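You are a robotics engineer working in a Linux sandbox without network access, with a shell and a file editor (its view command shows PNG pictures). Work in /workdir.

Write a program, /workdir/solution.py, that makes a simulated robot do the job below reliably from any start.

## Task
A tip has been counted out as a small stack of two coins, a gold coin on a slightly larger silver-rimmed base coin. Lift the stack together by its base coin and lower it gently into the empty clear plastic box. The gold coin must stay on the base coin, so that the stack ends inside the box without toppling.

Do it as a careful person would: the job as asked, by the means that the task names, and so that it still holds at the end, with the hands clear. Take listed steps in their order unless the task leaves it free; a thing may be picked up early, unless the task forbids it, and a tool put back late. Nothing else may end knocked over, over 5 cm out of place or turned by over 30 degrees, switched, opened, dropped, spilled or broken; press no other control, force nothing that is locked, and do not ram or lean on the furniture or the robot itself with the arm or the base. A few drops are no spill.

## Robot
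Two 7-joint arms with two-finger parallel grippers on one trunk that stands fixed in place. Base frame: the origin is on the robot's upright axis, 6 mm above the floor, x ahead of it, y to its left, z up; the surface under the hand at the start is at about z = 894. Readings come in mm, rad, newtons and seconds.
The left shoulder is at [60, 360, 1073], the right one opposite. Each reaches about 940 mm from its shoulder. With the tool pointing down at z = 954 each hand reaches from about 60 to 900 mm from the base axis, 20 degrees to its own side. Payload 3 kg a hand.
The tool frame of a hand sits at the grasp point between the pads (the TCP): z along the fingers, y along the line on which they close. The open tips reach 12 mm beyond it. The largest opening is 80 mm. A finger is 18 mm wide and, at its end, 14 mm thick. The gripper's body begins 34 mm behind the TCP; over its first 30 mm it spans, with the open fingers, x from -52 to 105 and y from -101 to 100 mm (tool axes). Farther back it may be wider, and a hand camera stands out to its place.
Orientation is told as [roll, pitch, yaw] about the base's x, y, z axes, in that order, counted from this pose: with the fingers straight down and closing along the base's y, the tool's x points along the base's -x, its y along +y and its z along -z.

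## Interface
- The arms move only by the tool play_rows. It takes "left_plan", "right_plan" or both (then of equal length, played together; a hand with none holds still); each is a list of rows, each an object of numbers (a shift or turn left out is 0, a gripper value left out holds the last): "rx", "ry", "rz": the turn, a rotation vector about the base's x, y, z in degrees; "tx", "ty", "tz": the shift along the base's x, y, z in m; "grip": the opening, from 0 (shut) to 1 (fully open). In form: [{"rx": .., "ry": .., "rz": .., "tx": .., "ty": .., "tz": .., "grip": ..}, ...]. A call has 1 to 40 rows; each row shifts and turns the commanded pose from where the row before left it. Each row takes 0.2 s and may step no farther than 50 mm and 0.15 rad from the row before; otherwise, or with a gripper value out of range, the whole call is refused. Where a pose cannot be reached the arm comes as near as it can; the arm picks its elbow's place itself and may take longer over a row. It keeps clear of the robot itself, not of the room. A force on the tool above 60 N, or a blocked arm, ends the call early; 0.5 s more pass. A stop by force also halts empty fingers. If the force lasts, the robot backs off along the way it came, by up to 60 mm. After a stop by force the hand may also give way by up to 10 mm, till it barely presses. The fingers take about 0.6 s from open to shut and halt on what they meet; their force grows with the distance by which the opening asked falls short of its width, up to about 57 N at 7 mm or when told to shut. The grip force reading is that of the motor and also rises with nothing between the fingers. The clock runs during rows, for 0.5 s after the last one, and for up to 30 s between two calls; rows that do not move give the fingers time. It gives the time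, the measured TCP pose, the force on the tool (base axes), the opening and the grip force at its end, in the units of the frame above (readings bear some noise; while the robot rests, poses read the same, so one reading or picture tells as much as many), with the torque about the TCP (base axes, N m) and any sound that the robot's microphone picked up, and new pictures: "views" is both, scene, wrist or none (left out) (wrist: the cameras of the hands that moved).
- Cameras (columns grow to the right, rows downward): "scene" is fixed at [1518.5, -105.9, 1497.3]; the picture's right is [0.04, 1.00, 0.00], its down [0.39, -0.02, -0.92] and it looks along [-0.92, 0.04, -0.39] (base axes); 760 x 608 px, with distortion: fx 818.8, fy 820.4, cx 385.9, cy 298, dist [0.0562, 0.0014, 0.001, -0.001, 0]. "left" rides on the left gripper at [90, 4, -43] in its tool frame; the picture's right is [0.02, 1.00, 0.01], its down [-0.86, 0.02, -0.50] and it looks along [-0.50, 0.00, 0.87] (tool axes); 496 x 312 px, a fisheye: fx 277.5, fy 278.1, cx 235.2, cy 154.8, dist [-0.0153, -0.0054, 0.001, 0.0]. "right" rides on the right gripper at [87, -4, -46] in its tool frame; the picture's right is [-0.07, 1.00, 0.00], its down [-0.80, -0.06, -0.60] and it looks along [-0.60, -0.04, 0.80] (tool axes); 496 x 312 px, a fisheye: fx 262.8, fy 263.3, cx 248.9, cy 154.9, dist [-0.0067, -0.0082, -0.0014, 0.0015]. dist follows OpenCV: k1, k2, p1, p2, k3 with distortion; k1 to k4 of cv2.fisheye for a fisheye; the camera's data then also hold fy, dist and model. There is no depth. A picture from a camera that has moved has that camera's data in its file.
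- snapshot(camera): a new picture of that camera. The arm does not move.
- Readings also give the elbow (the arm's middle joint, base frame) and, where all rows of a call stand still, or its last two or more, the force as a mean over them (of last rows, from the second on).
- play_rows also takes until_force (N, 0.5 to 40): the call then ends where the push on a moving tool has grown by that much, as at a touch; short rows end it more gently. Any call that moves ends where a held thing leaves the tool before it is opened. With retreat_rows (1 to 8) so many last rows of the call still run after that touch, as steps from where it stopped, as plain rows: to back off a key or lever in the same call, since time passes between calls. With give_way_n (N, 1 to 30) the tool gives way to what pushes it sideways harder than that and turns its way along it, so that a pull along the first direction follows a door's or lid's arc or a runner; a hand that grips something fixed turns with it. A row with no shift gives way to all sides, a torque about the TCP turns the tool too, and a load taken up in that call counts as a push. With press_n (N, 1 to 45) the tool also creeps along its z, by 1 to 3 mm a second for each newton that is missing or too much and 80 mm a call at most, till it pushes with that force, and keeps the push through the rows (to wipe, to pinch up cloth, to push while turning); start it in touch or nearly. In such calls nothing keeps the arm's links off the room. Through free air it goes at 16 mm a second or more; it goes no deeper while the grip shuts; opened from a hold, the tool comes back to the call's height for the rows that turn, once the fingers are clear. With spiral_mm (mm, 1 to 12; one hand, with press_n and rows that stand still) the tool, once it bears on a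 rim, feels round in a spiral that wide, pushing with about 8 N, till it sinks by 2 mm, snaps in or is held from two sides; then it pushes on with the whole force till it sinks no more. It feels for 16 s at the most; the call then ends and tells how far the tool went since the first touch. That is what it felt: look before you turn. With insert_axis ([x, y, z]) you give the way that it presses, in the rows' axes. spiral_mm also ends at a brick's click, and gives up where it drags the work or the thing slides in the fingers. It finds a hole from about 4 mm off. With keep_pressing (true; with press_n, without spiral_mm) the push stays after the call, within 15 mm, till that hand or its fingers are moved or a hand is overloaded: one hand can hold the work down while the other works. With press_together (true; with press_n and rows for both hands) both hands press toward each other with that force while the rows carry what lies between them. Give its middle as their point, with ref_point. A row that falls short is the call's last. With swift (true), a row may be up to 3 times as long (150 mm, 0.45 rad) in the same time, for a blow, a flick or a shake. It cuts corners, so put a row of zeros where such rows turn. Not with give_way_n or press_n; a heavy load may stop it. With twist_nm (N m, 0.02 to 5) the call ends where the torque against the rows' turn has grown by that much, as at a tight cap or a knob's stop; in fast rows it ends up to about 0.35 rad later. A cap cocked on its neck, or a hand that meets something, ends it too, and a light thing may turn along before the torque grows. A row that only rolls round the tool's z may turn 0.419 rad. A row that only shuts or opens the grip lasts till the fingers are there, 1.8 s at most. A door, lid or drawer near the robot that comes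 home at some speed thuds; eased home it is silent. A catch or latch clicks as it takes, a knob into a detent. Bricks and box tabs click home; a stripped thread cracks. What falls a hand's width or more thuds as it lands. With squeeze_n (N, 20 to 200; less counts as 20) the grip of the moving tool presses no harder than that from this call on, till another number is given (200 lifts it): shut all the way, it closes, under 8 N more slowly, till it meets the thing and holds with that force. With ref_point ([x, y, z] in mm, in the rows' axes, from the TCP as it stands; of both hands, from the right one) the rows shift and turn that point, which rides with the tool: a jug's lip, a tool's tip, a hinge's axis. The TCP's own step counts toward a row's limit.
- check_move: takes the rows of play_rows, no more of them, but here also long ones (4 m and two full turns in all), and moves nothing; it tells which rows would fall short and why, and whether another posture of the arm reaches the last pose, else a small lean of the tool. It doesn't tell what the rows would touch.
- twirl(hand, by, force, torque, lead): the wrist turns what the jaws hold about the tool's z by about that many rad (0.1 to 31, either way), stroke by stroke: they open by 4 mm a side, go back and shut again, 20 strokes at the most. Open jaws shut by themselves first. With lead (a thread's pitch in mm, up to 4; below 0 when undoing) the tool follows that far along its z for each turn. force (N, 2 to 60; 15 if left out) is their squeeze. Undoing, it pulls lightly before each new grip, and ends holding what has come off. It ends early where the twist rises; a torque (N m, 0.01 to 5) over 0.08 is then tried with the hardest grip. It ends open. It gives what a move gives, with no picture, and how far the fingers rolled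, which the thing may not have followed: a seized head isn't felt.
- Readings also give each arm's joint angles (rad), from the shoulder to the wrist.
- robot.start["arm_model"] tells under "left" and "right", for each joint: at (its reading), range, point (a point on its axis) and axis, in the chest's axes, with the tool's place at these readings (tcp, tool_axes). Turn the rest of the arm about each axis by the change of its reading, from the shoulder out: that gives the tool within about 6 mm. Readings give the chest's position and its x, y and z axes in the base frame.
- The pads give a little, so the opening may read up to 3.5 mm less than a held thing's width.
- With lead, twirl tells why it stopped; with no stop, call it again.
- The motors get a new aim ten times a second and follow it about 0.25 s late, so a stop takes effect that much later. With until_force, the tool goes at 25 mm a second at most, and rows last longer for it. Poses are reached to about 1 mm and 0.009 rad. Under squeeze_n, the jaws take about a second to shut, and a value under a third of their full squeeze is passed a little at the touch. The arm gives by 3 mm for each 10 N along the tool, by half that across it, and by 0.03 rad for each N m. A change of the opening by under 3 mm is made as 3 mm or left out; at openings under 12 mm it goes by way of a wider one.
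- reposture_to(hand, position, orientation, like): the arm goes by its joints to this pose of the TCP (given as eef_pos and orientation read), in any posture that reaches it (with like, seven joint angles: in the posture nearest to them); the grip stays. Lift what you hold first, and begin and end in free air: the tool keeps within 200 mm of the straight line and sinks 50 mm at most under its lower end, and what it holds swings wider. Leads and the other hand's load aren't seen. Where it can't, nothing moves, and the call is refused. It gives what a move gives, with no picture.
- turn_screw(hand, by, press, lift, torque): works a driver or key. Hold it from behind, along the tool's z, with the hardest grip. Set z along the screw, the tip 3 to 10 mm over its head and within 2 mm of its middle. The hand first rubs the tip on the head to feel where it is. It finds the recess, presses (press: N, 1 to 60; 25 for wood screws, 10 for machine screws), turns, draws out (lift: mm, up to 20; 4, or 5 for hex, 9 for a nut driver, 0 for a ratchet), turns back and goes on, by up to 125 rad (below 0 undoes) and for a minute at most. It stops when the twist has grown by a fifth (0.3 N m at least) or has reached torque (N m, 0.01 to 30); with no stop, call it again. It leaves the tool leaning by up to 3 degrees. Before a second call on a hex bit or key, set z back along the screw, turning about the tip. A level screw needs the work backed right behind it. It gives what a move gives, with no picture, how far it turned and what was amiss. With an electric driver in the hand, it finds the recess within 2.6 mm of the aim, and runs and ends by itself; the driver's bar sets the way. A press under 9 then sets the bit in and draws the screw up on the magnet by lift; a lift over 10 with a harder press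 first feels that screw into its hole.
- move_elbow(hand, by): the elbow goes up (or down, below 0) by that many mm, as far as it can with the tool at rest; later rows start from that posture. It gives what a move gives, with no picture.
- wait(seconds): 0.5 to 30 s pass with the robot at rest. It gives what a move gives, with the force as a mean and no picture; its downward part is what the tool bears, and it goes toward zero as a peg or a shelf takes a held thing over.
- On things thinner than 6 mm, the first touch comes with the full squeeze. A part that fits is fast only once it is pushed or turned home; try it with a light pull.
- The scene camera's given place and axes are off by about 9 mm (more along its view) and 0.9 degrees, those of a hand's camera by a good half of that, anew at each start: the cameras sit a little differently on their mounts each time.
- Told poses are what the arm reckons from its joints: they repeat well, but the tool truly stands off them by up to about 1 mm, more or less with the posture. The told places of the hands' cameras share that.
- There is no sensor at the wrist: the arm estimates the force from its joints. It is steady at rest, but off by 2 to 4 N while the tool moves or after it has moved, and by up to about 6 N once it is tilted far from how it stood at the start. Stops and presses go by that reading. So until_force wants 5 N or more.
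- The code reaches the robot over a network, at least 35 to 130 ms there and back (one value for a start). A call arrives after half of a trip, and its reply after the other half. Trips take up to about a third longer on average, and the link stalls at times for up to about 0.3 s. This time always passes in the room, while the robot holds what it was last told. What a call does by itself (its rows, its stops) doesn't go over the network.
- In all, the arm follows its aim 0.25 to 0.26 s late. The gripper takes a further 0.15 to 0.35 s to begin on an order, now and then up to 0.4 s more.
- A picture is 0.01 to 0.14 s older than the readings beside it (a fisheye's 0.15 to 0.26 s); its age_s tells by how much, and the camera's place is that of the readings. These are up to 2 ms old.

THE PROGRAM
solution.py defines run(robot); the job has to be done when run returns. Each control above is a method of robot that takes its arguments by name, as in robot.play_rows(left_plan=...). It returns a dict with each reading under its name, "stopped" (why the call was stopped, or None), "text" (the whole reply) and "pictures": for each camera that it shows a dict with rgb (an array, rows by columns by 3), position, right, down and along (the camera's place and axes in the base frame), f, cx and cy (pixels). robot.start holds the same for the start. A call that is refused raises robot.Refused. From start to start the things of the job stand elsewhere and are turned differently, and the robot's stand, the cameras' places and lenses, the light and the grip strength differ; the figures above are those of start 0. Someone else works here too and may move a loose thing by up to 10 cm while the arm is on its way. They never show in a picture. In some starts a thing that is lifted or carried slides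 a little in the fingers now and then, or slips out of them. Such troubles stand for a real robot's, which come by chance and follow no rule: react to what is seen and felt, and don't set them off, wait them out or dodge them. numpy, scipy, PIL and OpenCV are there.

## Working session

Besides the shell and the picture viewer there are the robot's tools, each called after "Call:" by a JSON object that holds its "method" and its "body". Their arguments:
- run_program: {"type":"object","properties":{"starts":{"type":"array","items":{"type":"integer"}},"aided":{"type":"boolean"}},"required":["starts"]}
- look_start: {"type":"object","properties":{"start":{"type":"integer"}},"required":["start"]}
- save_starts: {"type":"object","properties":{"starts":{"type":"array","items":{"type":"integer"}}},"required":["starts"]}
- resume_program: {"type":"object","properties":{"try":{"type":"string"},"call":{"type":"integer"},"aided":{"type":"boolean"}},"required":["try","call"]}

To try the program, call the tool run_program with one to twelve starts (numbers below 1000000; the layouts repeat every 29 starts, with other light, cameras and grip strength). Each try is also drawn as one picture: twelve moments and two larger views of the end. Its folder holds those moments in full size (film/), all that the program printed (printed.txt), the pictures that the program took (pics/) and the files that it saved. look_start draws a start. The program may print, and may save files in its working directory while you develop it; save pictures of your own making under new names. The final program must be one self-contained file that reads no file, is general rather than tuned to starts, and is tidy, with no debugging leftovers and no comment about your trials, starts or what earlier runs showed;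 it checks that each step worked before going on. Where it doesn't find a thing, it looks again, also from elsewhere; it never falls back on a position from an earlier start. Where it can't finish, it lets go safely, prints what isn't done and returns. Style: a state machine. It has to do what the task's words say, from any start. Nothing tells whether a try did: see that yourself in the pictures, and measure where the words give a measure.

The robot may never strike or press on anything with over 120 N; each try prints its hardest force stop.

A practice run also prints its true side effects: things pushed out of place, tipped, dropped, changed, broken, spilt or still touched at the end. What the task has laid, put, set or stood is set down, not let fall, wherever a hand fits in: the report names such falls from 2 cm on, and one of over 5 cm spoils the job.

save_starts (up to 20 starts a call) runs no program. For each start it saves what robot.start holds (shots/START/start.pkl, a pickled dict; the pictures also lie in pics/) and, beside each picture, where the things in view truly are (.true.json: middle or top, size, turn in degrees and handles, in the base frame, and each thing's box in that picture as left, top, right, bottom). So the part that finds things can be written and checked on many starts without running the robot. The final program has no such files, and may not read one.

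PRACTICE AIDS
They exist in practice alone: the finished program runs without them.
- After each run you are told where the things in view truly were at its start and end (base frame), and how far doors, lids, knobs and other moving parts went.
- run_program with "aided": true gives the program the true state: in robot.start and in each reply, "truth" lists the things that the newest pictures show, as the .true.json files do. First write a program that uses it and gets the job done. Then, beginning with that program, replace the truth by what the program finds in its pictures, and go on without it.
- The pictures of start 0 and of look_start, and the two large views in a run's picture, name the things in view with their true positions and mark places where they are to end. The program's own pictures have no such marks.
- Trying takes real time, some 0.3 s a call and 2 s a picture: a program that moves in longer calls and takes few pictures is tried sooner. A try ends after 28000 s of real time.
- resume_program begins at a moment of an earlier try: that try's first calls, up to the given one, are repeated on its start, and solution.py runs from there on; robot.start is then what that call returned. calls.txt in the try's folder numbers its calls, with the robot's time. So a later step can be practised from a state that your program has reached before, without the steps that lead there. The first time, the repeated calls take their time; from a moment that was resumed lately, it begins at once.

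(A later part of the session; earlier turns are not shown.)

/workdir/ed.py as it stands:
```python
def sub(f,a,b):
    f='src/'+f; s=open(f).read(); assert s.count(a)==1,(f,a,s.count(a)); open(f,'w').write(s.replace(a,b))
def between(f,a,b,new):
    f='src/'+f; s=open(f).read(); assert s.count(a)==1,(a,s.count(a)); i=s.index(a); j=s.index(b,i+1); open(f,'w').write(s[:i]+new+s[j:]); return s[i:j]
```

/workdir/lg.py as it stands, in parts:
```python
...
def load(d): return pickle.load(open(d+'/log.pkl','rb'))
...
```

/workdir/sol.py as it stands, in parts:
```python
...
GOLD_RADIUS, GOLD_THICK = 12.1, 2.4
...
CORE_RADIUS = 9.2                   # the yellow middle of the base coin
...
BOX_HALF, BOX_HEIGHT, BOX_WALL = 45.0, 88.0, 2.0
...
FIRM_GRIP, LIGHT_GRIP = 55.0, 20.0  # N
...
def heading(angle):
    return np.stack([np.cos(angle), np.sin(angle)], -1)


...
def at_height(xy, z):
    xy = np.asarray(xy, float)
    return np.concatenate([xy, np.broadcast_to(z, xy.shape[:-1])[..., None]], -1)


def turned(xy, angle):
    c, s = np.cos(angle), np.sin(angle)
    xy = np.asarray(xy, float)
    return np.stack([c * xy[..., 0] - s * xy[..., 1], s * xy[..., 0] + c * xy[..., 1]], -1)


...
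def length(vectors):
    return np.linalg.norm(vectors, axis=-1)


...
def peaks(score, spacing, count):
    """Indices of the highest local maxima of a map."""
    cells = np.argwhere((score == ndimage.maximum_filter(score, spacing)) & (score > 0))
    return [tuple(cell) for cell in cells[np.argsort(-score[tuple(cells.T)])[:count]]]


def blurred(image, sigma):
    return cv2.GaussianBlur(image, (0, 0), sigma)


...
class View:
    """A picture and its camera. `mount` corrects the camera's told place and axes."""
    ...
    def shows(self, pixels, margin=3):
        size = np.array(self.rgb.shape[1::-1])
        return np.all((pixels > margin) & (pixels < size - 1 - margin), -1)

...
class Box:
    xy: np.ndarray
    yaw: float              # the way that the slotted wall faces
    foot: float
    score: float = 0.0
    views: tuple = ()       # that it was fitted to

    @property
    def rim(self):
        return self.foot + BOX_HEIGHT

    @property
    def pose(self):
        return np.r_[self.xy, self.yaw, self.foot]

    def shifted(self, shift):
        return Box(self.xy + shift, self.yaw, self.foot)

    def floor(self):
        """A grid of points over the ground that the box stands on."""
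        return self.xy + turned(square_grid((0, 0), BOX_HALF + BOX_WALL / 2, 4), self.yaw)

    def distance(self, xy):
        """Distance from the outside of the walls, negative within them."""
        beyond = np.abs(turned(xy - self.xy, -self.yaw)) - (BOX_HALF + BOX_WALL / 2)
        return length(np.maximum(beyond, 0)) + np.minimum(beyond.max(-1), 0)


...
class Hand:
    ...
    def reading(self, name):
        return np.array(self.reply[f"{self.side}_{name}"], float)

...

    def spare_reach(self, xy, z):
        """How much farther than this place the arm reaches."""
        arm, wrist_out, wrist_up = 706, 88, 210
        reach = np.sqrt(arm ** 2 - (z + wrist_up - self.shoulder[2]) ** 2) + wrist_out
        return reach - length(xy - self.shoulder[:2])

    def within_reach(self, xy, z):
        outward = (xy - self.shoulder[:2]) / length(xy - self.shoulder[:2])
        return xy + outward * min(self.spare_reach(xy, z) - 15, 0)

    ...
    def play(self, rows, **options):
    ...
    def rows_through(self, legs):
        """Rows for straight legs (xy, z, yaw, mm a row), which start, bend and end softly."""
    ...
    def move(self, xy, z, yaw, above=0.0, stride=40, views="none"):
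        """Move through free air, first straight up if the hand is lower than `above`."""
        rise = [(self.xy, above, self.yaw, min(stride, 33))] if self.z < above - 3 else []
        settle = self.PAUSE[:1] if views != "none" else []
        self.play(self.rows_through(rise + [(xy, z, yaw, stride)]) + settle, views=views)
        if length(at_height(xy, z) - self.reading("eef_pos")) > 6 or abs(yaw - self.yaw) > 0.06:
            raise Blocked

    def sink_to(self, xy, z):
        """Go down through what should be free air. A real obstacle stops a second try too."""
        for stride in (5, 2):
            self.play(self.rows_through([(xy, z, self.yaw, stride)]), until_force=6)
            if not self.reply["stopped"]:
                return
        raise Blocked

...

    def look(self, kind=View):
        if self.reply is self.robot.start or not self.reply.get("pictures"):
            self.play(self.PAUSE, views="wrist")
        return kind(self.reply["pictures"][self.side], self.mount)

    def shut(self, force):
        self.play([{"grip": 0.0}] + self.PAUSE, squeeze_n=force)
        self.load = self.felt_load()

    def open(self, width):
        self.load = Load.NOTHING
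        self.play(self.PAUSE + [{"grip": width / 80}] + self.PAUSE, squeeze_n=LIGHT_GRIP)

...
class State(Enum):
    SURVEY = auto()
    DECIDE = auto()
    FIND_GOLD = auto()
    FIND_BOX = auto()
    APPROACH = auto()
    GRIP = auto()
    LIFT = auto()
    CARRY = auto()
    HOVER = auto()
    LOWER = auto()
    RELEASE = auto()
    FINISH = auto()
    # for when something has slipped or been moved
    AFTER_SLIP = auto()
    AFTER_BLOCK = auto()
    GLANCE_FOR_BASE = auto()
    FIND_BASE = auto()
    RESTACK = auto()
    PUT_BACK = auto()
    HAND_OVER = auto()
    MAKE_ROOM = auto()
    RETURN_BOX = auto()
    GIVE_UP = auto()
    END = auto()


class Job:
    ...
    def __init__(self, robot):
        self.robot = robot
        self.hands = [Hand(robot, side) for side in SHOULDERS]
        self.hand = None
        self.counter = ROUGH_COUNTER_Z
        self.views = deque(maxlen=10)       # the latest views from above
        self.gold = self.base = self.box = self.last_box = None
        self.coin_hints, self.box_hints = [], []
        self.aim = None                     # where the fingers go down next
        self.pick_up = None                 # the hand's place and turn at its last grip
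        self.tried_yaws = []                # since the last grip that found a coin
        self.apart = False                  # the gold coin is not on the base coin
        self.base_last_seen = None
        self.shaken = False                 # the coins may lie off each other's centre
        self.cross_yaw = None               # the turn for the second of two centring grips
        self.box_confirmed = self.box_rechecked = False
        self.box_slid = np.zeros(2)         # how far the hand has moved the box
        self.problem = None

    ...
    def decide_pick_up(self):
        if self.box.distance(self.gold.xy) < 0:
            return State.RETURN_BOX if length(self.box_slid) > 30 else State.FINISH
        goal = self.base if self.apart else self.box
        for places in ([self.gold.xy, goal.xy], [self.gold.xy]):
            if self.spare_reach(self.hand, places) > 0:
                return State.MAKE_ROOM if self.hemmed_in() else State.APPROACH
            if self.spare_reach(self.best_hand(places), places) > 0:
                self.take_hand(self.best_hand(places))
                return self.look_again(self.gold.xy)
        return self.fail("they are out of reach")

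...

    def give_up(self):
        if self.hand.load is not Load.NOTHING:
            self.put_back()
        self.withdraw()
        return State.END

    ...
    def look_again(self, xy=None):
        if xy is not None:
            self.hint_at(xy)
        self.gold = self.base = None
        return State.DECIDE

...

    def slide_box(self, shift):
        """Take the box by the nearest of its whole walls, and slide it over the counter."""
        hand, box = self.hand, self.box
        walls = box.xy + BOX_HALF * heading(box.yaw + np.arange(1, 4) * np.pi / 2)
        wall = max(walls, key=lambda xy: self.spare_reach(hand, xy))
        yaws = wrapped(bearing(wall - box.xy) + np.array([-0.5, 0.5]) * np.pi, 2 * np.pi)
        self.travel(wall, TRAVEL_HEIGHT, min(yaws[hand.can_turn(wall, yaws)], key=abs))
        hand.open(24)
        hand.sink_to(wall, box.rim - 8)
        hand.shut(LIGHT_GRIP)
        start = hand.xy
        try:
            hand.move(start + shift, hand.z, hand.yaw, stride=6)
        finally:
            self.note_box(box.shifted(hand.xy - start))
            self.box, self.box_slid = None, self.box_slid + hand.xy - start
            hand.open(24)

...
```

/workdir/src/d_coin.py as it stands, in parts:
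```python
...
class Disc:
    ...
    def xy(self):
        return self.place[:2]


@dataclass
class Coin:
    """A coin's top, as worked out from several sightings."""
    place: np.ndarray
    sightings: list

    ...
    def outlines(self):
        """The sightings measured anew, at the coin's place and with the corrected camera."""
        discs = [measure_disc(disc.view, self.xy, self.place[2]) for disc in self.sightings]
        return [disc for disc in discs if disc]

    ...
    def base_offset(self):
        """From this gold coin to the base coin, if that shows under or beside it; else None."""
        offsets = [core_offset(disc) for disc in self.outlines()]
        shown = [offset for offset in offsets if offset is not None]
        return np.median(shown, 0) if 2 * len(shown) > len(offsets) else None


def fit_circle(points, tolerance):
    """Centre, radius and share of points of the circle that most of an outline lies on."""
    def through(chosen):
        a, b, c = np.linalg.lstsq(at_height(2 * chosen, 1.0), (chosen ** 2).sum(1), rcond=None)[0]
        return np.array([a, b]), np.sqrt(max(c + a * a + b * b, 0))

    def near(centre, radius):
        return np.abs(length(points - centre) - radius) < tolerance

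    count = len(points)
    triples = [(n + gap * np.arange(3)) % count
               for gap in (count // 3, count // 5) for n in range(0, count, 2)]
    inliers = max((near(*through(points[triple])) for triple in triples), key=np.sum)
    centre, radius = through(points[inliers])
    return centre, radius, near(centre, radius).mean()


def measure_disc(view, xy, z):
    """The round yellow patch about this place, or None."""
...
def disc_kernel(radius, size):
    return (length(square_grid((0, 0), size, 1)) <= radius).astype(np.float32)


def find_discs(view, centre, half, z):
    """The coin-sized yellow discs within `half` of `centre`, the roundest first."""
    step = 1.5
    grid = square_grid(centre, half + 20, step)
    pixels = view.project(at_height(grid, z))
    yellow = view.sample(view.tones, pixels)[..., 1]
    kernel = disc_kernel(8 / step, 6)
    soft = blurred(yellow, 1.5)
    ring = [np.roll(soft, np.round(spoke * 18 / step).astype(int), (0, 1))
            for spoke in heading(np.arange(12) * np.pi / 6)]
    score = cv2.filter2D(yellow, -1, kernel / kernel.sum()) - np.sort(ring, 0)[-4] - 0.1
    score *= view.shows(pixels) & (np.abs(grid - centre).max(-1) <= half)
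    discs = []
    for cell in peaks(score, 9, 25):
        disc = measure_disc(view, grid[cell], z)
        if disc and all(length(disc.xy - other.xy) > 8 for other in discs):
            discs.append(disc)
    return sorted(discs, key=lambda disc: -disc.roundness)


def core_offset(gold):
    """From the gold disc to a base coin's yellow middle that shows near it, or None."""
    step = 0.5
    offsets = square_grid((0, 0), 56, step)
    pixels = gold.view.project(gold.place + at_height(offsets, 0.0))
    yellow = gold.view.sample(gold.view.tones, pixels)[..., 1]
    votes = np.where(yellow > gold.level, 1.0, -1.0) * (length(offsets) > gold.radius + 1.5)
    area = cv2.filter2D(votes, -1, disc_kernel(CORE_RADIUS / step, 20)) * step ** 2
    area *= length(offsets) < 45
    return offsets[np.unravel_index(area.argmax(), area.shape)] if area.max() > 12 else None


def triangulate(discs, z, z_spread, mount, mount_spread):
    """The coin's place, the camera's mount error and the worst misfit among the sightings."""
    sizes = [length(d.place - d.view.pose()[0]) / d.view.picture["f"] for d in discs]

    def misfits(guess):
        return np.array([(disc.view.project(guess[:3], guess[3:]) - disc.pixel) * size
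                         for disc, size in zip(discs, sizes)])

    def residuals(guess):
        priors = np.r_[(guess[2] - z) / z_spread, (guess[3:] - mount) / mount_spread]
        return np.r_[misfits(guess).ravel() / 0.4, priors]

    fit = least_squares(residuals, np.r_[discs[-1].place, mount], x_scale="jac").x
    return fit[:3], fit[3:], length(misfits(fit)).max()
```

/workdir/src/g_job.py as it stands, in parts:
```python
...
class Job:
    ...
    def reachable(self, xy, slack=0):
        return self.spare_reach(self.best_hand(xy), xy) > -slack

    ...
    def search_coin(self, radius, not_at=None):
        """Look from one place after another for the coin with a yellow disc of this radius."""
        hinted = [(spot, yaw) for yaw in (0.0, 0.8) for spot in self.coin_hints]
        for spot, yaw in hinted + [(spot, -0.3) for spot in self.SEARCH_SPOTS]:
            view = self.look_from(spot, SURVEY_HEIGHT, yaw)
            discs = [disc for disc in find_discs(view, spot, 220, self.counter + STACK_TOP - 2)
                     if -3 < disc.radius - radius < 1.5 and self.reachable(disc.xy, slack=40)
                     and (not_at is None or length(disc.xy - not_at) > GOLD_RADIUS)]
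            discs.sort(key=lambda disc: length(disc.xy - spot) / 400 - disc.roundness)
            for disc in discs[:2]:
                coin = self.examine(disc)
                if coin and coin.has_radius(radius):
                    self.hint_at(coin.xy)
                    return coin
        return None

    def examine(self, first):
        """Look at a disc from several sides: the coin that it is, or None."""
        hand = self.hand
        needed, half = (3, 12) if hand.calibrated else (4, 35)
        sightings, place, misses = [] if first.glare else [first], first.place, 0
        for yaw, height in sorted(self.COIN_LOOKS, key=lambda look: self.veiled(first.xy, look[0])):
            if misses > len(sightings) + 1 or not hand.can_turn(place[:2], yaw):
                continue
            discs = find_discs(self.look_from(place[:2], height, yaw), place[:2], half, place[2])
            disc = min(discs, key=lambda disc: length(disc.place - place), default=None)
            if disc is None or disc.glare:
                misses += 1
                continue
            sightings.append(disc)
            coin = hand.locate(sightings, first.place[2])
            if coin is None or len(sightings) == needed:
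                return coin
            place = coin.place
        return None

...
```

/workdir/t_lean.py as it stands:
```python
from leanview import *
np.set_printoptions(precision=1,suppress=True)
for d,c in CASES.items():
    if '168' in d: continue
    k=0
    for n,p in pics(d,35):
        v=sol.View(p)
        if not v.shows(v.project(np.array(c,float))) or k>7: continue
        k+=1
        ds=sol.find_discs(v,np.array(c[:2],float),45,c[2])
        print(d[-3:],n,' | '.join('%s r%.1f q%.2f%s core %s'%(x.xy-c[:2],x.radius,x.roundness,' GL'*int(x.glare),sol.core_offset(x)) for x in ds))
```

Call:
{"method": "resume_program", "body": {"try": "035_start161", "call": 42, "aided": true}}

```text
start 161: the program ran to its end; ended at 134 s after 17 calls; force stops 0; side effects: none; picture: runs/043_start161/film.png
truly, at the start (base frame, mm): two euro coin middle [693.0, 49.0, 910.0], turned -89.0 degrees; note box middle [627.0, -187.0, 947.0], turned 107.0 degrees; fifty cent coin middle [693.0, 49.0, 913.0], turned -89.0 degrees; receipt pad middle [693.0, 49.0, 906.0], turned -89.0 degrees
truly, at the end (base frame, mm): two euro coin middle [666.0, -208.0, 907.0], turned -131.0 degrees; note box middle [628.0, -187.0, 947.0], turned 107.0 degrees; fifty cent coin middle [667.0, -208.0, 910.0], turned -153.0 degrees; equals key middle [830.0, -233.0, 923.0], slid to -0.0 (shut 0.0, open 2.0); plus key middle [828.0, -261.0, 923.0], slid to -0.0 (shut 0.0, open 2.0); comma key middle [831.0, -205.0, 923.0], slid to -0.0 (shut 0.0, open 2.0); zero key middle [832.0, -177.0, 923.0], slid to -0.0 (shut 0.0, open 2.0); player card middle [813.0, -90.0, 951.0], turned -90.0 degrees; three key middle [856.0, -234.0, 923.0], slid to -0.0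 (shut 0.0, open 2.0); minus key middle [854.0, -262.0, 923.0], slid to -0.0 (shut 0.0, open 2.0); two key middle [857.0, -206.0, 923.0], slid to -0.0 (shut 0.0, open 2.0); one key middle [858.0, -178.0, 923.0], slid to -0.0 (shut 0.0, open 2.0); player card middle [849.0, -90.0, 951.0], turned -90.0 degrees; six key middle [882.0, -235.0, 923.0], slid to -0.0 (shut 0.0, open 2.0); times key middle [880.0, -263.0, 923.0], slid to -0.0 (shut 0.0, open 2.0); five key middle [883.0, -207.0, 923.0], slid to -0.0 (shut 0.0, open 2.0)
truly, parts that move: comma key slides from 0 (shut) to 2 (open) mm: -0 at the start, -0 to -0 on the way, -0 at the end; zero key slides from 0 (shut) to 2 (open) mm: -0 at the start, -0 to -0 on the way, -0 at the end; equals key slides from 0 (shut) to 2 (open) mm: -0 at the start, -0 to -0 on the way, -0 at the end; plus key slides from 0 (shut) to 2 (open) mm: -0 at the start, -0 to -0 on the way, -0 at the end; two key slides from 0 (shut) to 2 (open) mm: -0 at the start, -0 to -0 on the way, -0 at the end; one key slides from 0 (shut) to 2 (open) mm: -0 at the start, -0 to -0 on the way, -0 at the end; three key slides from 0 (shut) to 2 (open) mm: -0 at the start, -0 to -0 on the way, -0 at the end; minus key slides from 0 (shut) to 2 (open) mm: -0 at the start, -0 to -0 on the way, -0 at the end
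offset [-15.  -2.] down [ 0.9 -0.5]
up [629.0, -194.0, 1043.0] [631.0, -200.0, 1004.0] [-15.  -2.   1.]
25 25 base [ 38.3 -19.7 -39.5] gold-base [ 1.4 -0.7  1.9]
50 50 base [ 37.9 -20.7 -40.3] gold-base [ 1.3 -0.6  1.7]
0 1 base [ 38. -20. -41.] gold-base [1. 0. 2.]
```

Call:
{"method": "resume_program", "body": {"try": "034_start151", "call": 36, "aided": true}}

```text
start 151: the program ran to its end; ended at 112 s after 17 calls; force stops 0; side effects: none; picture: runs/044_start151/film.png
truly, at the start (base frame, mm): two euro coin middle [640.0, 45.0, 912.0], turned -92.0 degrees; note box middle [585.0, -131.0, 949.0], turned -160.0 degrees; fifty cent coin middle [640.0, 45.0, 915.0], turned -92.0 degrees; receipt pad middle [640.0, 45.0, 908.0], turned -92.0 degrees; pay out key middle [802.0, 66.0, 939.0], slid to -0.0 (shut 0.0, open 2.0); plus five key middle [840.0, 65.0, 939.0], slid to -0.0 (shut 0.0, open 2.0); ok key middle [801.0, 14.0, 939.0], slid to -0.0 (shut 0.0, open 2.0); plus ten key middle [839.0, 13.0, 939.0], slid to -0.0 (shut 0.0, open 2.0); desk pad middle [723.0, 478.0, 907.0], turned -92.0 degrees; card terminal middle [870.0, 38.0, 933.0], turned -92.0 degrees; mug middle [582.0, 571.0, 950.0], turned 127.0 degrees; player card middle [788.0, -107.0, 953.0], turned -94.0 degrees
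truly, at the end (base frame, mm): two euro coin middle [566.0, -124.0, 909.0], turned -129.0 degrees; note box middle [584.0, -132.0, 949.0], turned -160.0 degrees; fifty cent coin middle [544.0, -113.0, 909.0], turned -163.0 degrees; zero key middle [780.0, -190.0, 925.0], slid to -0.0 (shut 0.0, open 2.0); player card middle [788.0, -107.0, 953.0], turned -94.0 degrees; comma key middle [777.0, -218.0, 925.0], slid to -0.0 (shut 0.0, open 2.0); equals key middle [774.0, -245.0, 925.0], slid to -0.0 (shut 0.0, open 2.0); plus key middle [771.0, -273.0, 925.0], slid to -0.0 (shut 0.0, open 2.0); one key middle [805.0, -192.0, 925.0], slid to -0.0 (shut 0.0, open 2.0); two key middle [803.0, -220.0, 925.0], slid to -0.0 (shut 0.0, open 2.0); three key middle [800.0, -248.0, 925.0], slid to -0.0 (shut 0.0, open 2.0); player card middle [824.0, -109.0, 953.0], turned -94.0 degrees; minus key middle [797.0, -276.0, 925.0], slid to -0.0 (shut 0.0, open 2.0); four key middle [831.0, -195.0, 925.0], slid to -0.0 (shut 0.0, open 2.0); receipt pad middle [640.0, 47.0, 908.0], turned -91.0 degrees; five key middle [829.0, -223.0, 925.0], slid to -0.0 (shut 0.0, open 2.0)
truly, parts that move: pay out key slides from 0 (shut) to 2 (open) mm: -0 at the start, -0 to -0 on the way, -0 at the end; plus five key slides from 0 (shut) to 2 (open) mm: -0 at the start, -0 to -0 on the way, -0 at the end; ok key slides from 0 (shut) to 2 (open) mm: -0 at the start, -0 to -0 on the way, -0 at the end; plus ten key slides from 0 (shut) to 2 (open) mm: -0 at the start, -0 to -0 on the way, -0 at the end; zero key slides from 0 (shut) to 2 (open) mm: -0 at the start, -0 to -0 on the way, -0 at the end; one key slides from 0 (shut) to 2 (open) mm: -0 at the start, -0 to -0 on the way, -0 at the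 end; comma key slides from 0 (shut) to 2 (open) mm: -0 at the start, -0 to -0 on the way, -0 at the end; equals key slides from 0 (shut) to 2 (open) mm: -0 at the start, -0 to -0 on the way, -0 at the end
offset [10.  0.] down [-0.9  0.4]
up [585.0, -130.0, 1054.0] [584.0, -131.0, 1014.0] [11. -1.  2.]
25 25 base [-18.7   6.8 -39.3] gold-base [-22.3  12.1  -0.3]
50 50 base [-18.4   6.6 -39. ] gold-base [-21.9  12.7   0.4]
0 0 base [-18.   7. -40.] gold-base [-22.  12.   0.]
```

Call:
{"method": "resume_program", "body": {"try": "035_start163", "call": 40, "aided": true}}

```text
start 163: the program ran to its end; ended at 135 s after 17 calls; force stops 0; side effects: none; picture: runs/045_start163/film.png
truly, at the start (base frame, mm): two euro coin middle [630.0, 98.0, 908.0], turned -90.0 degrees; note box middle [653.0, -55.0, 945.0], turned -162.0 degrees; fifty cent coin middle [630.0, 98.0, 911.0], turned -90.0 degrees; receipt pad middle [630.0, 98.0, 904.0], turned -90.0 degrees; plus key middle [715.0, -226.0, 921.0], slid to -0.0 (shut 0.0, open 2.0); equals key middle [714.0, -198.0, 921.0], slid to -0.0 (shut 0.0, open 2.0); comma key middle [714.0, -170.0, 921.0], slid to -0.0 (shut 0.0, open 2.0)
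truly, at the end (base frame, mm): two euro coin middle [633.0, -93.0, 905.0], turned -101.0 degrees; note box middle [653.0, -54.0, 945.0], turned -162.0 degrees; zero key middle [713.0, -142.0, 921.0], slid to -0.0 (shut 0.0, open 2.0); one key middle [739.0, -141.0, 921.0], slid to -0.0 (shut 0.0, open 2.0); comma key middle [714.0, -170.0, 921.0], slid to -0.0 (shut 0.0, open 2.0); player card middle [775.0, -44.0, 949.0], turned -90.0 degrees; two key middle [740.0, -169.0, 921.0], slid to -0.0 (shut 0.0, open 2.0); four key middle [765.0, -141.0, 921.0], slid to -0.0 (shut 0.0, open 2.0); equals key middle [714.0, -198.0, 921.0], slid to -0.0 (shut 0.0, open 2.0); five key middle [766.0, -169.0, 921.0], slid to -0.0 (shut 0.0, open 2.0); three key middle [740.0, -197.0, 921.0], slid to -0.0 (shut 0.0, open 2.0); player card middle [811.0, -45.0, 949.0], turned -90.0 degrees; seven key middle [791.0, -140.0, 921.0], slid to -0.0 (shut 0.0, open 2.0); plus key middle [715.0, -226.0, 921.0], slid to -0.0 (shut 0.0, open 2.0); six key middle [766.0, -197.0, 921.0], slid to -0.0 (shut 0.0, open 2.0); eight key middle [792.0, -168.0, 921.0], slid to -0.0 (shut 0.0, open 2.0)
truly, parts that move: plus key slides from 0 (shut) to 2 (open) mm: -0 at the start, -0 to -0 on the way, -0 at the end; equals key slides from 0 (shut) to 2 (open) mm: -0 at the start, -0 to -0 on the way, -0 at the end; comma key slides from 0 (shut) to 2 (open) mm: -0 at the start, -0 to -0 on the way, -0 at the end; ok key slides from 0 (shut) to 2 (open) mm: -0 at the start, -0 to -0 on the way, -0 at the end; pay out key slides from 0 (shut) to 2 (open) mm: -0 at the start, -0 to -0 on the way, -0 at the end; plus ten key slides from 0 (shut) to 2 (open) mm: -0 at the start, -0 to -0 on the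 way, -0 at the end; plus five key slides from 0 (shut) to 2 (open) mm: -0 at the start, -0 to -0 on the way, -0 at the end; zero key slides from 0 (shut) to 2 (open) mm: -0 at the start, -0 to -0 on the way, -0 at the end
offset [-16. 136.] down [-0.5 -0.9]
up [653.0, -55.0, 1051.0] [649.0, -34.0, 1012.0] [ -15.  136. -103.]
25 25 base [-19.6 -38.8 -40.4] gold-base [ 105.1  111.3 -183.2]
50 50 base [-19.9 -39.  -39.6] gold-base [  51.5    5.7 -215.9]
0 1 base [-20. -39. -40.] gold-base [ 149.  196. -102.]
```

```bash
cd /workdir && python - <<'E'
from ed import sub, between
between('d_coin.py','''    kernel = disc_kernel(8 / step, 6)''','''    return sorted(discs''','''    soft = blurred(yellow, 1.5)
    ring = [np.roll(soft, np.round(spoke * 18 / step).astype(int), (0, 1))
            for spoke in heading(np.arange(12) * np.pi / 6)]
    around = np.sort(ring, 0)[-4]
    wanted = view.shows(pixels) & (np.abs(grid - centre).max(-1) <= half)
    discs = []
    for radius in (8, 11.5):
        kernel = disc_kernel(radius / step, 8)
        score = (cv2.filter2D(yellow, -1, kernel / kernel.sum()) - around - 0.1) * wanted
        for cell in peaks(score, 9, 25):
            disc = measure_disc(view, grid[cell], z)
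            if disc and all(length(disc.xy - other.xy) > 8 for other in discs):
                discs.append(disc)
''')
sub('d_coin.py','''    area = cv2.filter2D(votes, -1, disc_kernel(CORE_RADIUS / step, 20)) * step ** 2''','''    area = cv2.filter2D(votes, -1, disc_kernel((CORE_RADIUS - 1.2) / step, 20)) * step ** 2''')
E
sh build.sh; python t_lean.py; cat t_coin.py t_sep.py | head -70
```

```text
160 049 
160 050 [ -6.  -21.3] r12.2 q0.67 GL core None
160 052 [-0.4 -1.5] r9.2 q0.62 core [  3. -12.]
160 053 [ -4.  -16.7] r12.9 q0.69 core [ 3.5 14.5]
160 055 [ -2.2 -12.9] r12.6 q0.73 core [ 2.5 14.5]
160 056 [ -2.5 -14.4] r12.2 q0.77 core [ 3. 14.]
160 058 [ 0.4 -0.2] r8.1 q0.60 core [  2.5 -14. ]
160 062 [ -8.6 -27.3] r10.6 q0.79 core [ 3.  13.5]
161 043 [-17.4  -3.7] r11.2 q0.81 core [13.5  2.5]
161 044 [-2.8 -3.5] r7.8 q0.69 core [-9.  1.]
161 046 [-15.7   1.9] r11.4 q0.77 core [7.5 0.5]
161 047 [-15.1  -5.2] r11.3 q0.81 core [13.5  2. ]
161 048 [-3.2 -3.7] r7.9 q0.67 core [-10.   1.]
161 051 [-15.9   1.8] r11.2 q0.81 core [7.5 0.5]
161 053 [-3.1 -3.5] r7.8 q0.69 core [-10.5   1. ]
161 054 [-17.5   3.9] r11.1 q0.65 core [12.5  1.5]
145 040 [16.9 -2.6] r11.5 q0.85 core [-18.5   1.5] | [-1.4 -1.2] r8.1 q0.79 core [18.5  1. ]
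145 042 [18.9 -2.8] r11.7 q0.88 core [-18.5   1.5] | [ 0.3 -1.2] r8.0 q0.79 core [18.5  2.5]
145 043 [17.9 -2.5] r11.7 q0.73 GL core None
145 045 [19.6 -2. ] r11.6 q0.88 core [-19.    1.5] | [ 0.9 -0.4] r8.1 q0.81 core [19.   2.5]
145 046 [17.3 -2.5] r11.6 q0.88 core [-18.5   1.5] | [-1.2 -0.9] r8.1 q0.81 core [17.5 -5. ]
145 048 [18.5 -2.7] r12.5 q0.83 core [-19.    1.5] | [ 0.4 -1.1] r8.1 q0.81 core [17.5 -0.5]
165 048 [3.  4.7] r7.6 q1.00 core [-8. 20.] | [-4.3 24.9] r8.5 q0.65 core [  7.5 -20.5]
165 051 [1.2 8. ] r7.6 q1.00 core [-8.5 20.5] | [-7.3 26.3] r10.4 q0.79 core [  8.  -18.5]
165 052 [1.2 8.4] r7.7 q1.00 core [-10.   18.5] | [-7.6 26.6] r10.8 q0.81 core [  9.  -18.5]
165 054 [1.5 2.7] r7.6 q0.88 core [-11.  17.] | [-7.2 21.9] r11.5 q0.83 core [  9. -19.]
165 055 [2.5 2.7] r7.5 q1.00 core None
165 057 [1.9 6.6] r7.7 q1.00 core [-7. 20.] | [-7.  24.8] r11.0 q0.79 core [  9. -18.]
151 044 [ 3.7 -5.8] r11.4 q0.79 core [-9.5  0.5]
151 045 [ 7.8 -8.2] r11.1 q0.79 core [-9.5  0.5]
151 047 [ 4.  -0.4] r11.6 q0.79 core [-9.5  1. ]
151 048 [ 3.  -2.9] r11.5 q0.79 core [-9.5  0.5]
151 050 [ 5.9 -6.7] r11.3 q0.77 core [-9.5  0.5]
from sol import *; from data import *; import time,collections
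np.set_printoptions(precision=1,suppress=True,linewidth=200)
f=lambda d:'%.1f/%.0f%s'%(d.radius,d.roundness*100,'g'*int(d.glare))
t=time.time()
for s,d,K in shots(range(40)):
    o=[]
    for c in('left','right','scene'):
        ds=find_discs(View(d['pictures'][c]),np.array([650,0]),350,908)
        o.append(' '.join(('' if length(x.xy-K['two euro coin']['centre'][:2])<(90 if c=='scene' else 45) else 'X')+f(x) for x in ds))
    print(s,'|'.join(o),end='\n' if s%2 else '      ')
print((time.time()-t)/120)
D=collections.defaultdict(list);M={}
for d,tag,side,r,K in frames('runs/005*'):
    if tag[:4] in('surv','coin'):
        c=np.array(K['fifty cent coin']['centre']); ds=find_discs(View(r['pictures'][side]),c[:2],60,908)
        D[d].append((ds[0] if ds else None,c))
for d,v in D.items():
    ds=[x for x,_ in v if x and not x.glare]; c=v[0][1]
    p,m,e=calibrate(ds[:-1],908,8); p2,m2,e2=calibrate(ds,c[2],.5); M[d]=m2
    print(d[9:],' '.join(f(x) if x else '-' for x,_ in v),p-c,(p2-c)[:2],m2[:3],np.degrees(m2[3:]),'%.1f'%e2.max())
pickle.dump(M,open('mounts.pkl','wb'))
from sol import *; import glob,json,pickle
from PIL import Image
M=pickle.load(open('mounts.pkl','rb'))
def pic(f):
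    j=json.load(open(f[:-3]+'json')); j['rgb']=np.array(Image.open(f).convert('RGB')); return j
if __name__=='__main__':
  from tr import truth
  tiles=[]
  for f in sorted(glob.glob('runs/00[678]*/pics/*left.png'))+['runs/003_start2/pics/011_left.png']:
    if '000_' in f: continue
    s=int(f.split('start')[1].split('/')[0]); T=truth(s)['note box']['foot_top_z'][0]
    v=View(pic(f)); o,a=v.pose(); c=o+a[2]*(T-o[2])/a[2][2]
    ds=find_discs(v,c[:2],120,T+(10 if '007' in f else 4))
    bb=[base_beneath(d) for d in ds]
    if len(ds)!=1 or bb[0] is not None:
        im=v.picture['rgb'].copy()
        for d,b in zip(ds,bb):
            p=v.project(d.place).astype(int); cv2.putText(im,'%.1f/%.0f%s'%(d.radius,d.roundness*100,'g'*int(d.glare)),(p[0]-30,p[1]-30),0,.45,(255,0,255),1)
            if b is not None: cv2.circle(im,tuple(v.project(at_height(b,d.place[2])).astype(int)),3,(255,0,0),-1)
        cv2.putText(im,f[5:],(70,12),0,.4,(0,255,255),1)
        tiles.append(im[:270,70:430])
  print(len(tiles))
  tiles=tiles[:25]
  while len(tiles)%5: tiles.append(tiles[0]*0)
  Image.fromarray(np.vstack([np.hstack(tiles[i:i+5]) for i in range(0,len(tiles),5)])).save('v/m.png')
```

```bash
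cd /workdir && cp src_v16/d_coin.py src/d_coin.py && python - <<'E'
from ed import sub, between
sub('d_coin.py','''        return self.place[:2]


@dataclass
class Coin:''','''        return self.place[:2]

    def may_have_radius(self, radius):
        return -2.6 < self.radius - radius < 1.6


@dataclass
class Coin:''')
between('d_coin.py','''        offsets = [core_offset(disc)''','''

def fit_circle''','''        areas, offsets = zip(*map(core_beside, self.outlines()))
        return offsets[np.argmax(areas)] if np.median(areas) > 15 else None
''')
between('d_coin.py','def core_offset(gold):','''    step = 0.5''','''def core_beside(gold):
    """What shows of a base coin's yellow middle near the gold disc: its area and its offset."""
''')
between('d_coin.py','''    area = cv2.filter2D(votes''','''

def triangulate''','''    area = cv2.filter2D(votes, -1, disc_kernel((CORE_RADIUS - 1.2) / step, 20)) * step ** 2
    area *= length(offsets) < 45
    return area.max(), offsets[np.unravel_index(area.argmax(), area.shape)]
''')
sub('g_job.py','''                     if -3 < disc.radius - radius < 1.5 and self.reachable(disc.xy, slack=40)''','''                     if disc.may_have_radius(radius) and self.reachable(disc.xy, slack=40)''')
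sub('g_job.py','coin = self.examine(disc)','coin = self.examine(disc, radius)')
sub('g_job.py','def examine(self, first):','def examine(self, first, radius):')
sub('g_job.py','''            disc = min(discs, key=lambda disc: length(disc.place - place), default=None)''','''            disc = min((disc for disc in discs if disc.may_have_radius(radius)),
                       key=lambda disc: length(disc.place - place), default=None)''')
E
sh build.sh; cat > t_core.py <<'E'
import sys,numpy as np,sol
from lg import load
from multiprocessing import Pool
def one(d):
    out=[];cur='';P=[]
    for k,a,r in load(d):
        if k=='state': cur=a;P=[]
        if k=='call' and r.get('pictures'): P.append(list(r['pictures'].values())[0])
        if k=='after' and a=='find_gold' and r['gold'] is not None:
            g=r['gold']; s=[]
            for p in P[-6:]:
                x=sol.measure_disc(sol.View(p,r['mount']),g[:2],g[2])
                if x:
                    A,o=sol.core_beside(x); s.append('%.1f'%x.radius+('(%.0f,%.0f)'%(A,sol.length(o)) if A>5 else ''))
                else: s.append('-')
            if any('(' in q or (q!='-' and not 10.5<float(q)<13) for q in s): out.append(' '.join(s))
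    return d[5:]+' '+' | '.join(out) if out else ''
with Pool(2) as p:
    for s in p.imap(one,sys.argv[1:]):
        if s: print(s)
E
python t_core.py runs/02[0234]_* runs/03[23]_* runs/039_start151
```

```text
020_start112 11.0(185,27) 11.0(184,28) 11.8(198,27) 11.1(196,28)
020_start113 11.7(184,24) 12.0(197,24) 11.8(196,24)
020_start114 11.5(77,11) 11.3(82,11) 11.3(95,12)
020_start115 11.6(43,9) 11.7(46,9) 11.8(45,9)
020_start116 10.7(159,25) 10.8(178,25) 11.5(196,25)
020_start117 11.7(198,25) - 12.2(198,25) 12.2(179,28) 12.3(193,26)
023_start118 10.2 10.9 11.4 | 10.5 10.9 11.6
024_start123 11.1(173,26) 11.2(191,26) 12.0(93,26)
033_start144 10.3 10.7 11.0 11.2
033_start145 11.5(177,18) 11.5(178,19) 11.5 11.4(181,19)
039_start151 11.4(175,18) 11.0(153,18) 11.4(164,18) | 11.1(153,18) 11.1(155,18) 11.6(169,18) | 11.7(182,21) 11.1(159,21) 11.4(189,21) | 11.7(178,21) 11.1(155,21) 11.4(188,21) | 11.6(181,21) 11.1(146,21) 11.3(190,21) | 11.5(177,21) 11.1(149,21) 11.3(193,21)
```

```bash
cd /workdir && python - <<'E'
from ed import sub, between
sub('g_job.py','''    RETURN_BOX = auto()
''','''    RETURN_BOX = auto()
    TIP_BOX = auto()
''')
sub('g_job.py','self.box_confirmed = self.box_rechecked = False','self.box_confirmed = self.box_rechecked = self.box_tipped = False')
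sub('g_job.py','''        if self.box.distance(self.gold.xy) < 0:
            return State.RETURN_BOX''','''        if self.box.distance(self.gold.xy) < 0:
            leaning = self.apart and length(self.base.xy - self.gold.xy) < 2 * GOLD_RADIUS
            if leaning and not self.box_tipped:
                return State.TIP_BOX
            return State.RETURN_BOX''')
sub('g_job.py','''    def give_up(self):''','''    def tip_box(self):
        """Let the coins slide into a corner, base coin first: a leaning gold coin mounts it."""
        hand = self.hand
        corners = heading(self.box.yaw + np.arange(0.5, 4) * np.pi / 2)
        downhill = corners[np.argmax(corners @ (self.base.xy - self.gold.xy))]
        self.take_box()
        self.box_tipped = True
        xy, low, high, yaw = hand.xy, hand.z, hand.z + 80, hand.yaw
        wrist_swing = 150 * downhill
        spot = hand.within_reach(xy + wrist_swing, high) - wrist_swing
        try:
            hand.move(spot, high, yaw, above=high, stride=15)
            hand.tip(downhill, np.pi / 4)
        finally:
            hand.play(hand.rows_through([(xy, high, yaw, 5), (xy, low, yaw, 5)]), until_force=15)
            hand.open(24)
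        return self.look_again(self.box.xy + BOX_HALF * downhill)

    def give_up(self):''')
between('g_job.py','    def slide_box(self, shift):','''        walls = box.xy''','''    def take_box(self):
        """Take the box by the nearest of its whole walls."""
        hand, box = self.hand, self.box
''')
sub('g_job.py','''        hand.sink_to(wall, box.rim - 8)
        hand.shut(LIGHT_GRIP)
        start = hand.xy
''','''        hand.sink_to(wall, box.rim - 12)
        hand.pinch()

    def slide_box(self, shift):
        hand, box = self.hand, self.box
        self.take_box()
        start = hand.xy
''')
sub('f_hand.py','''    def open(self, width):''','''    def pinch(self):
        """Shut on a thin wall without a jolt."""
        self.play([{"grip": width / 80} for width in range(20, -1, -4)], squeeze_n=LIGHT_GRIP)
        self.shut(FIRM_GRIP)

    def open(self, width):''')
sub('f_hand.py','''    def look(self, kind=View):''','''    def tip(self, toward, angle):
        """Lean the tool this way for a moment."""
        upright = self.attitude
        leaning = Rotation.from_rotvec(at_height(angle * turned(toward, np.pi / 2), 0.0)) * upright
        for attitude in (leaning, upright):
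            turn = (attitude * self.attitude.inv()).as_rotvec(degrees=True) / 8
            self.play([dict(zip(("rx", "ry", "rz"), turn.tolist()))] * 8 + self.PAUSE)

    def look(self, kind=View):''')
sub('f_hand.py','''    def spare_reach(self, xy, z):''','''    @property
    def attitude(self):
        return Rotation.from_euler("xyz", self.reading("orientation"))

    def spare_reach(self, xy, z):''')
E
cat > inj_tilt.py <<'E'
def inject(job, log):
    rel = job.release
    def release():
        a = 7 * job.hand.xy[0]
        job.hand.play([{'rx': 1.0*float(np.cos(a)), 'ry': 1.0*float(np.sin(a)), 'tz': .002}] + job.hand.PAUSE)
        return rel()
    job.release = release
    tb = job.tip_box
    def tip_box():
        print('offset', job.base.xy - job.gold.xy); return tb()
    job.tip_box = tip_box
E
sh dev.sh inj_tilt.py | cut -c1-100; awk 'length>100' sol.py
```

```text
Not done: the coins are not seen stacked in the box; the step FIND_GOLD came up too often.
SgbA[after_block]g[after_block]g[after_block]g[after_block]g[after_block]g[after_block]g[after_block
```

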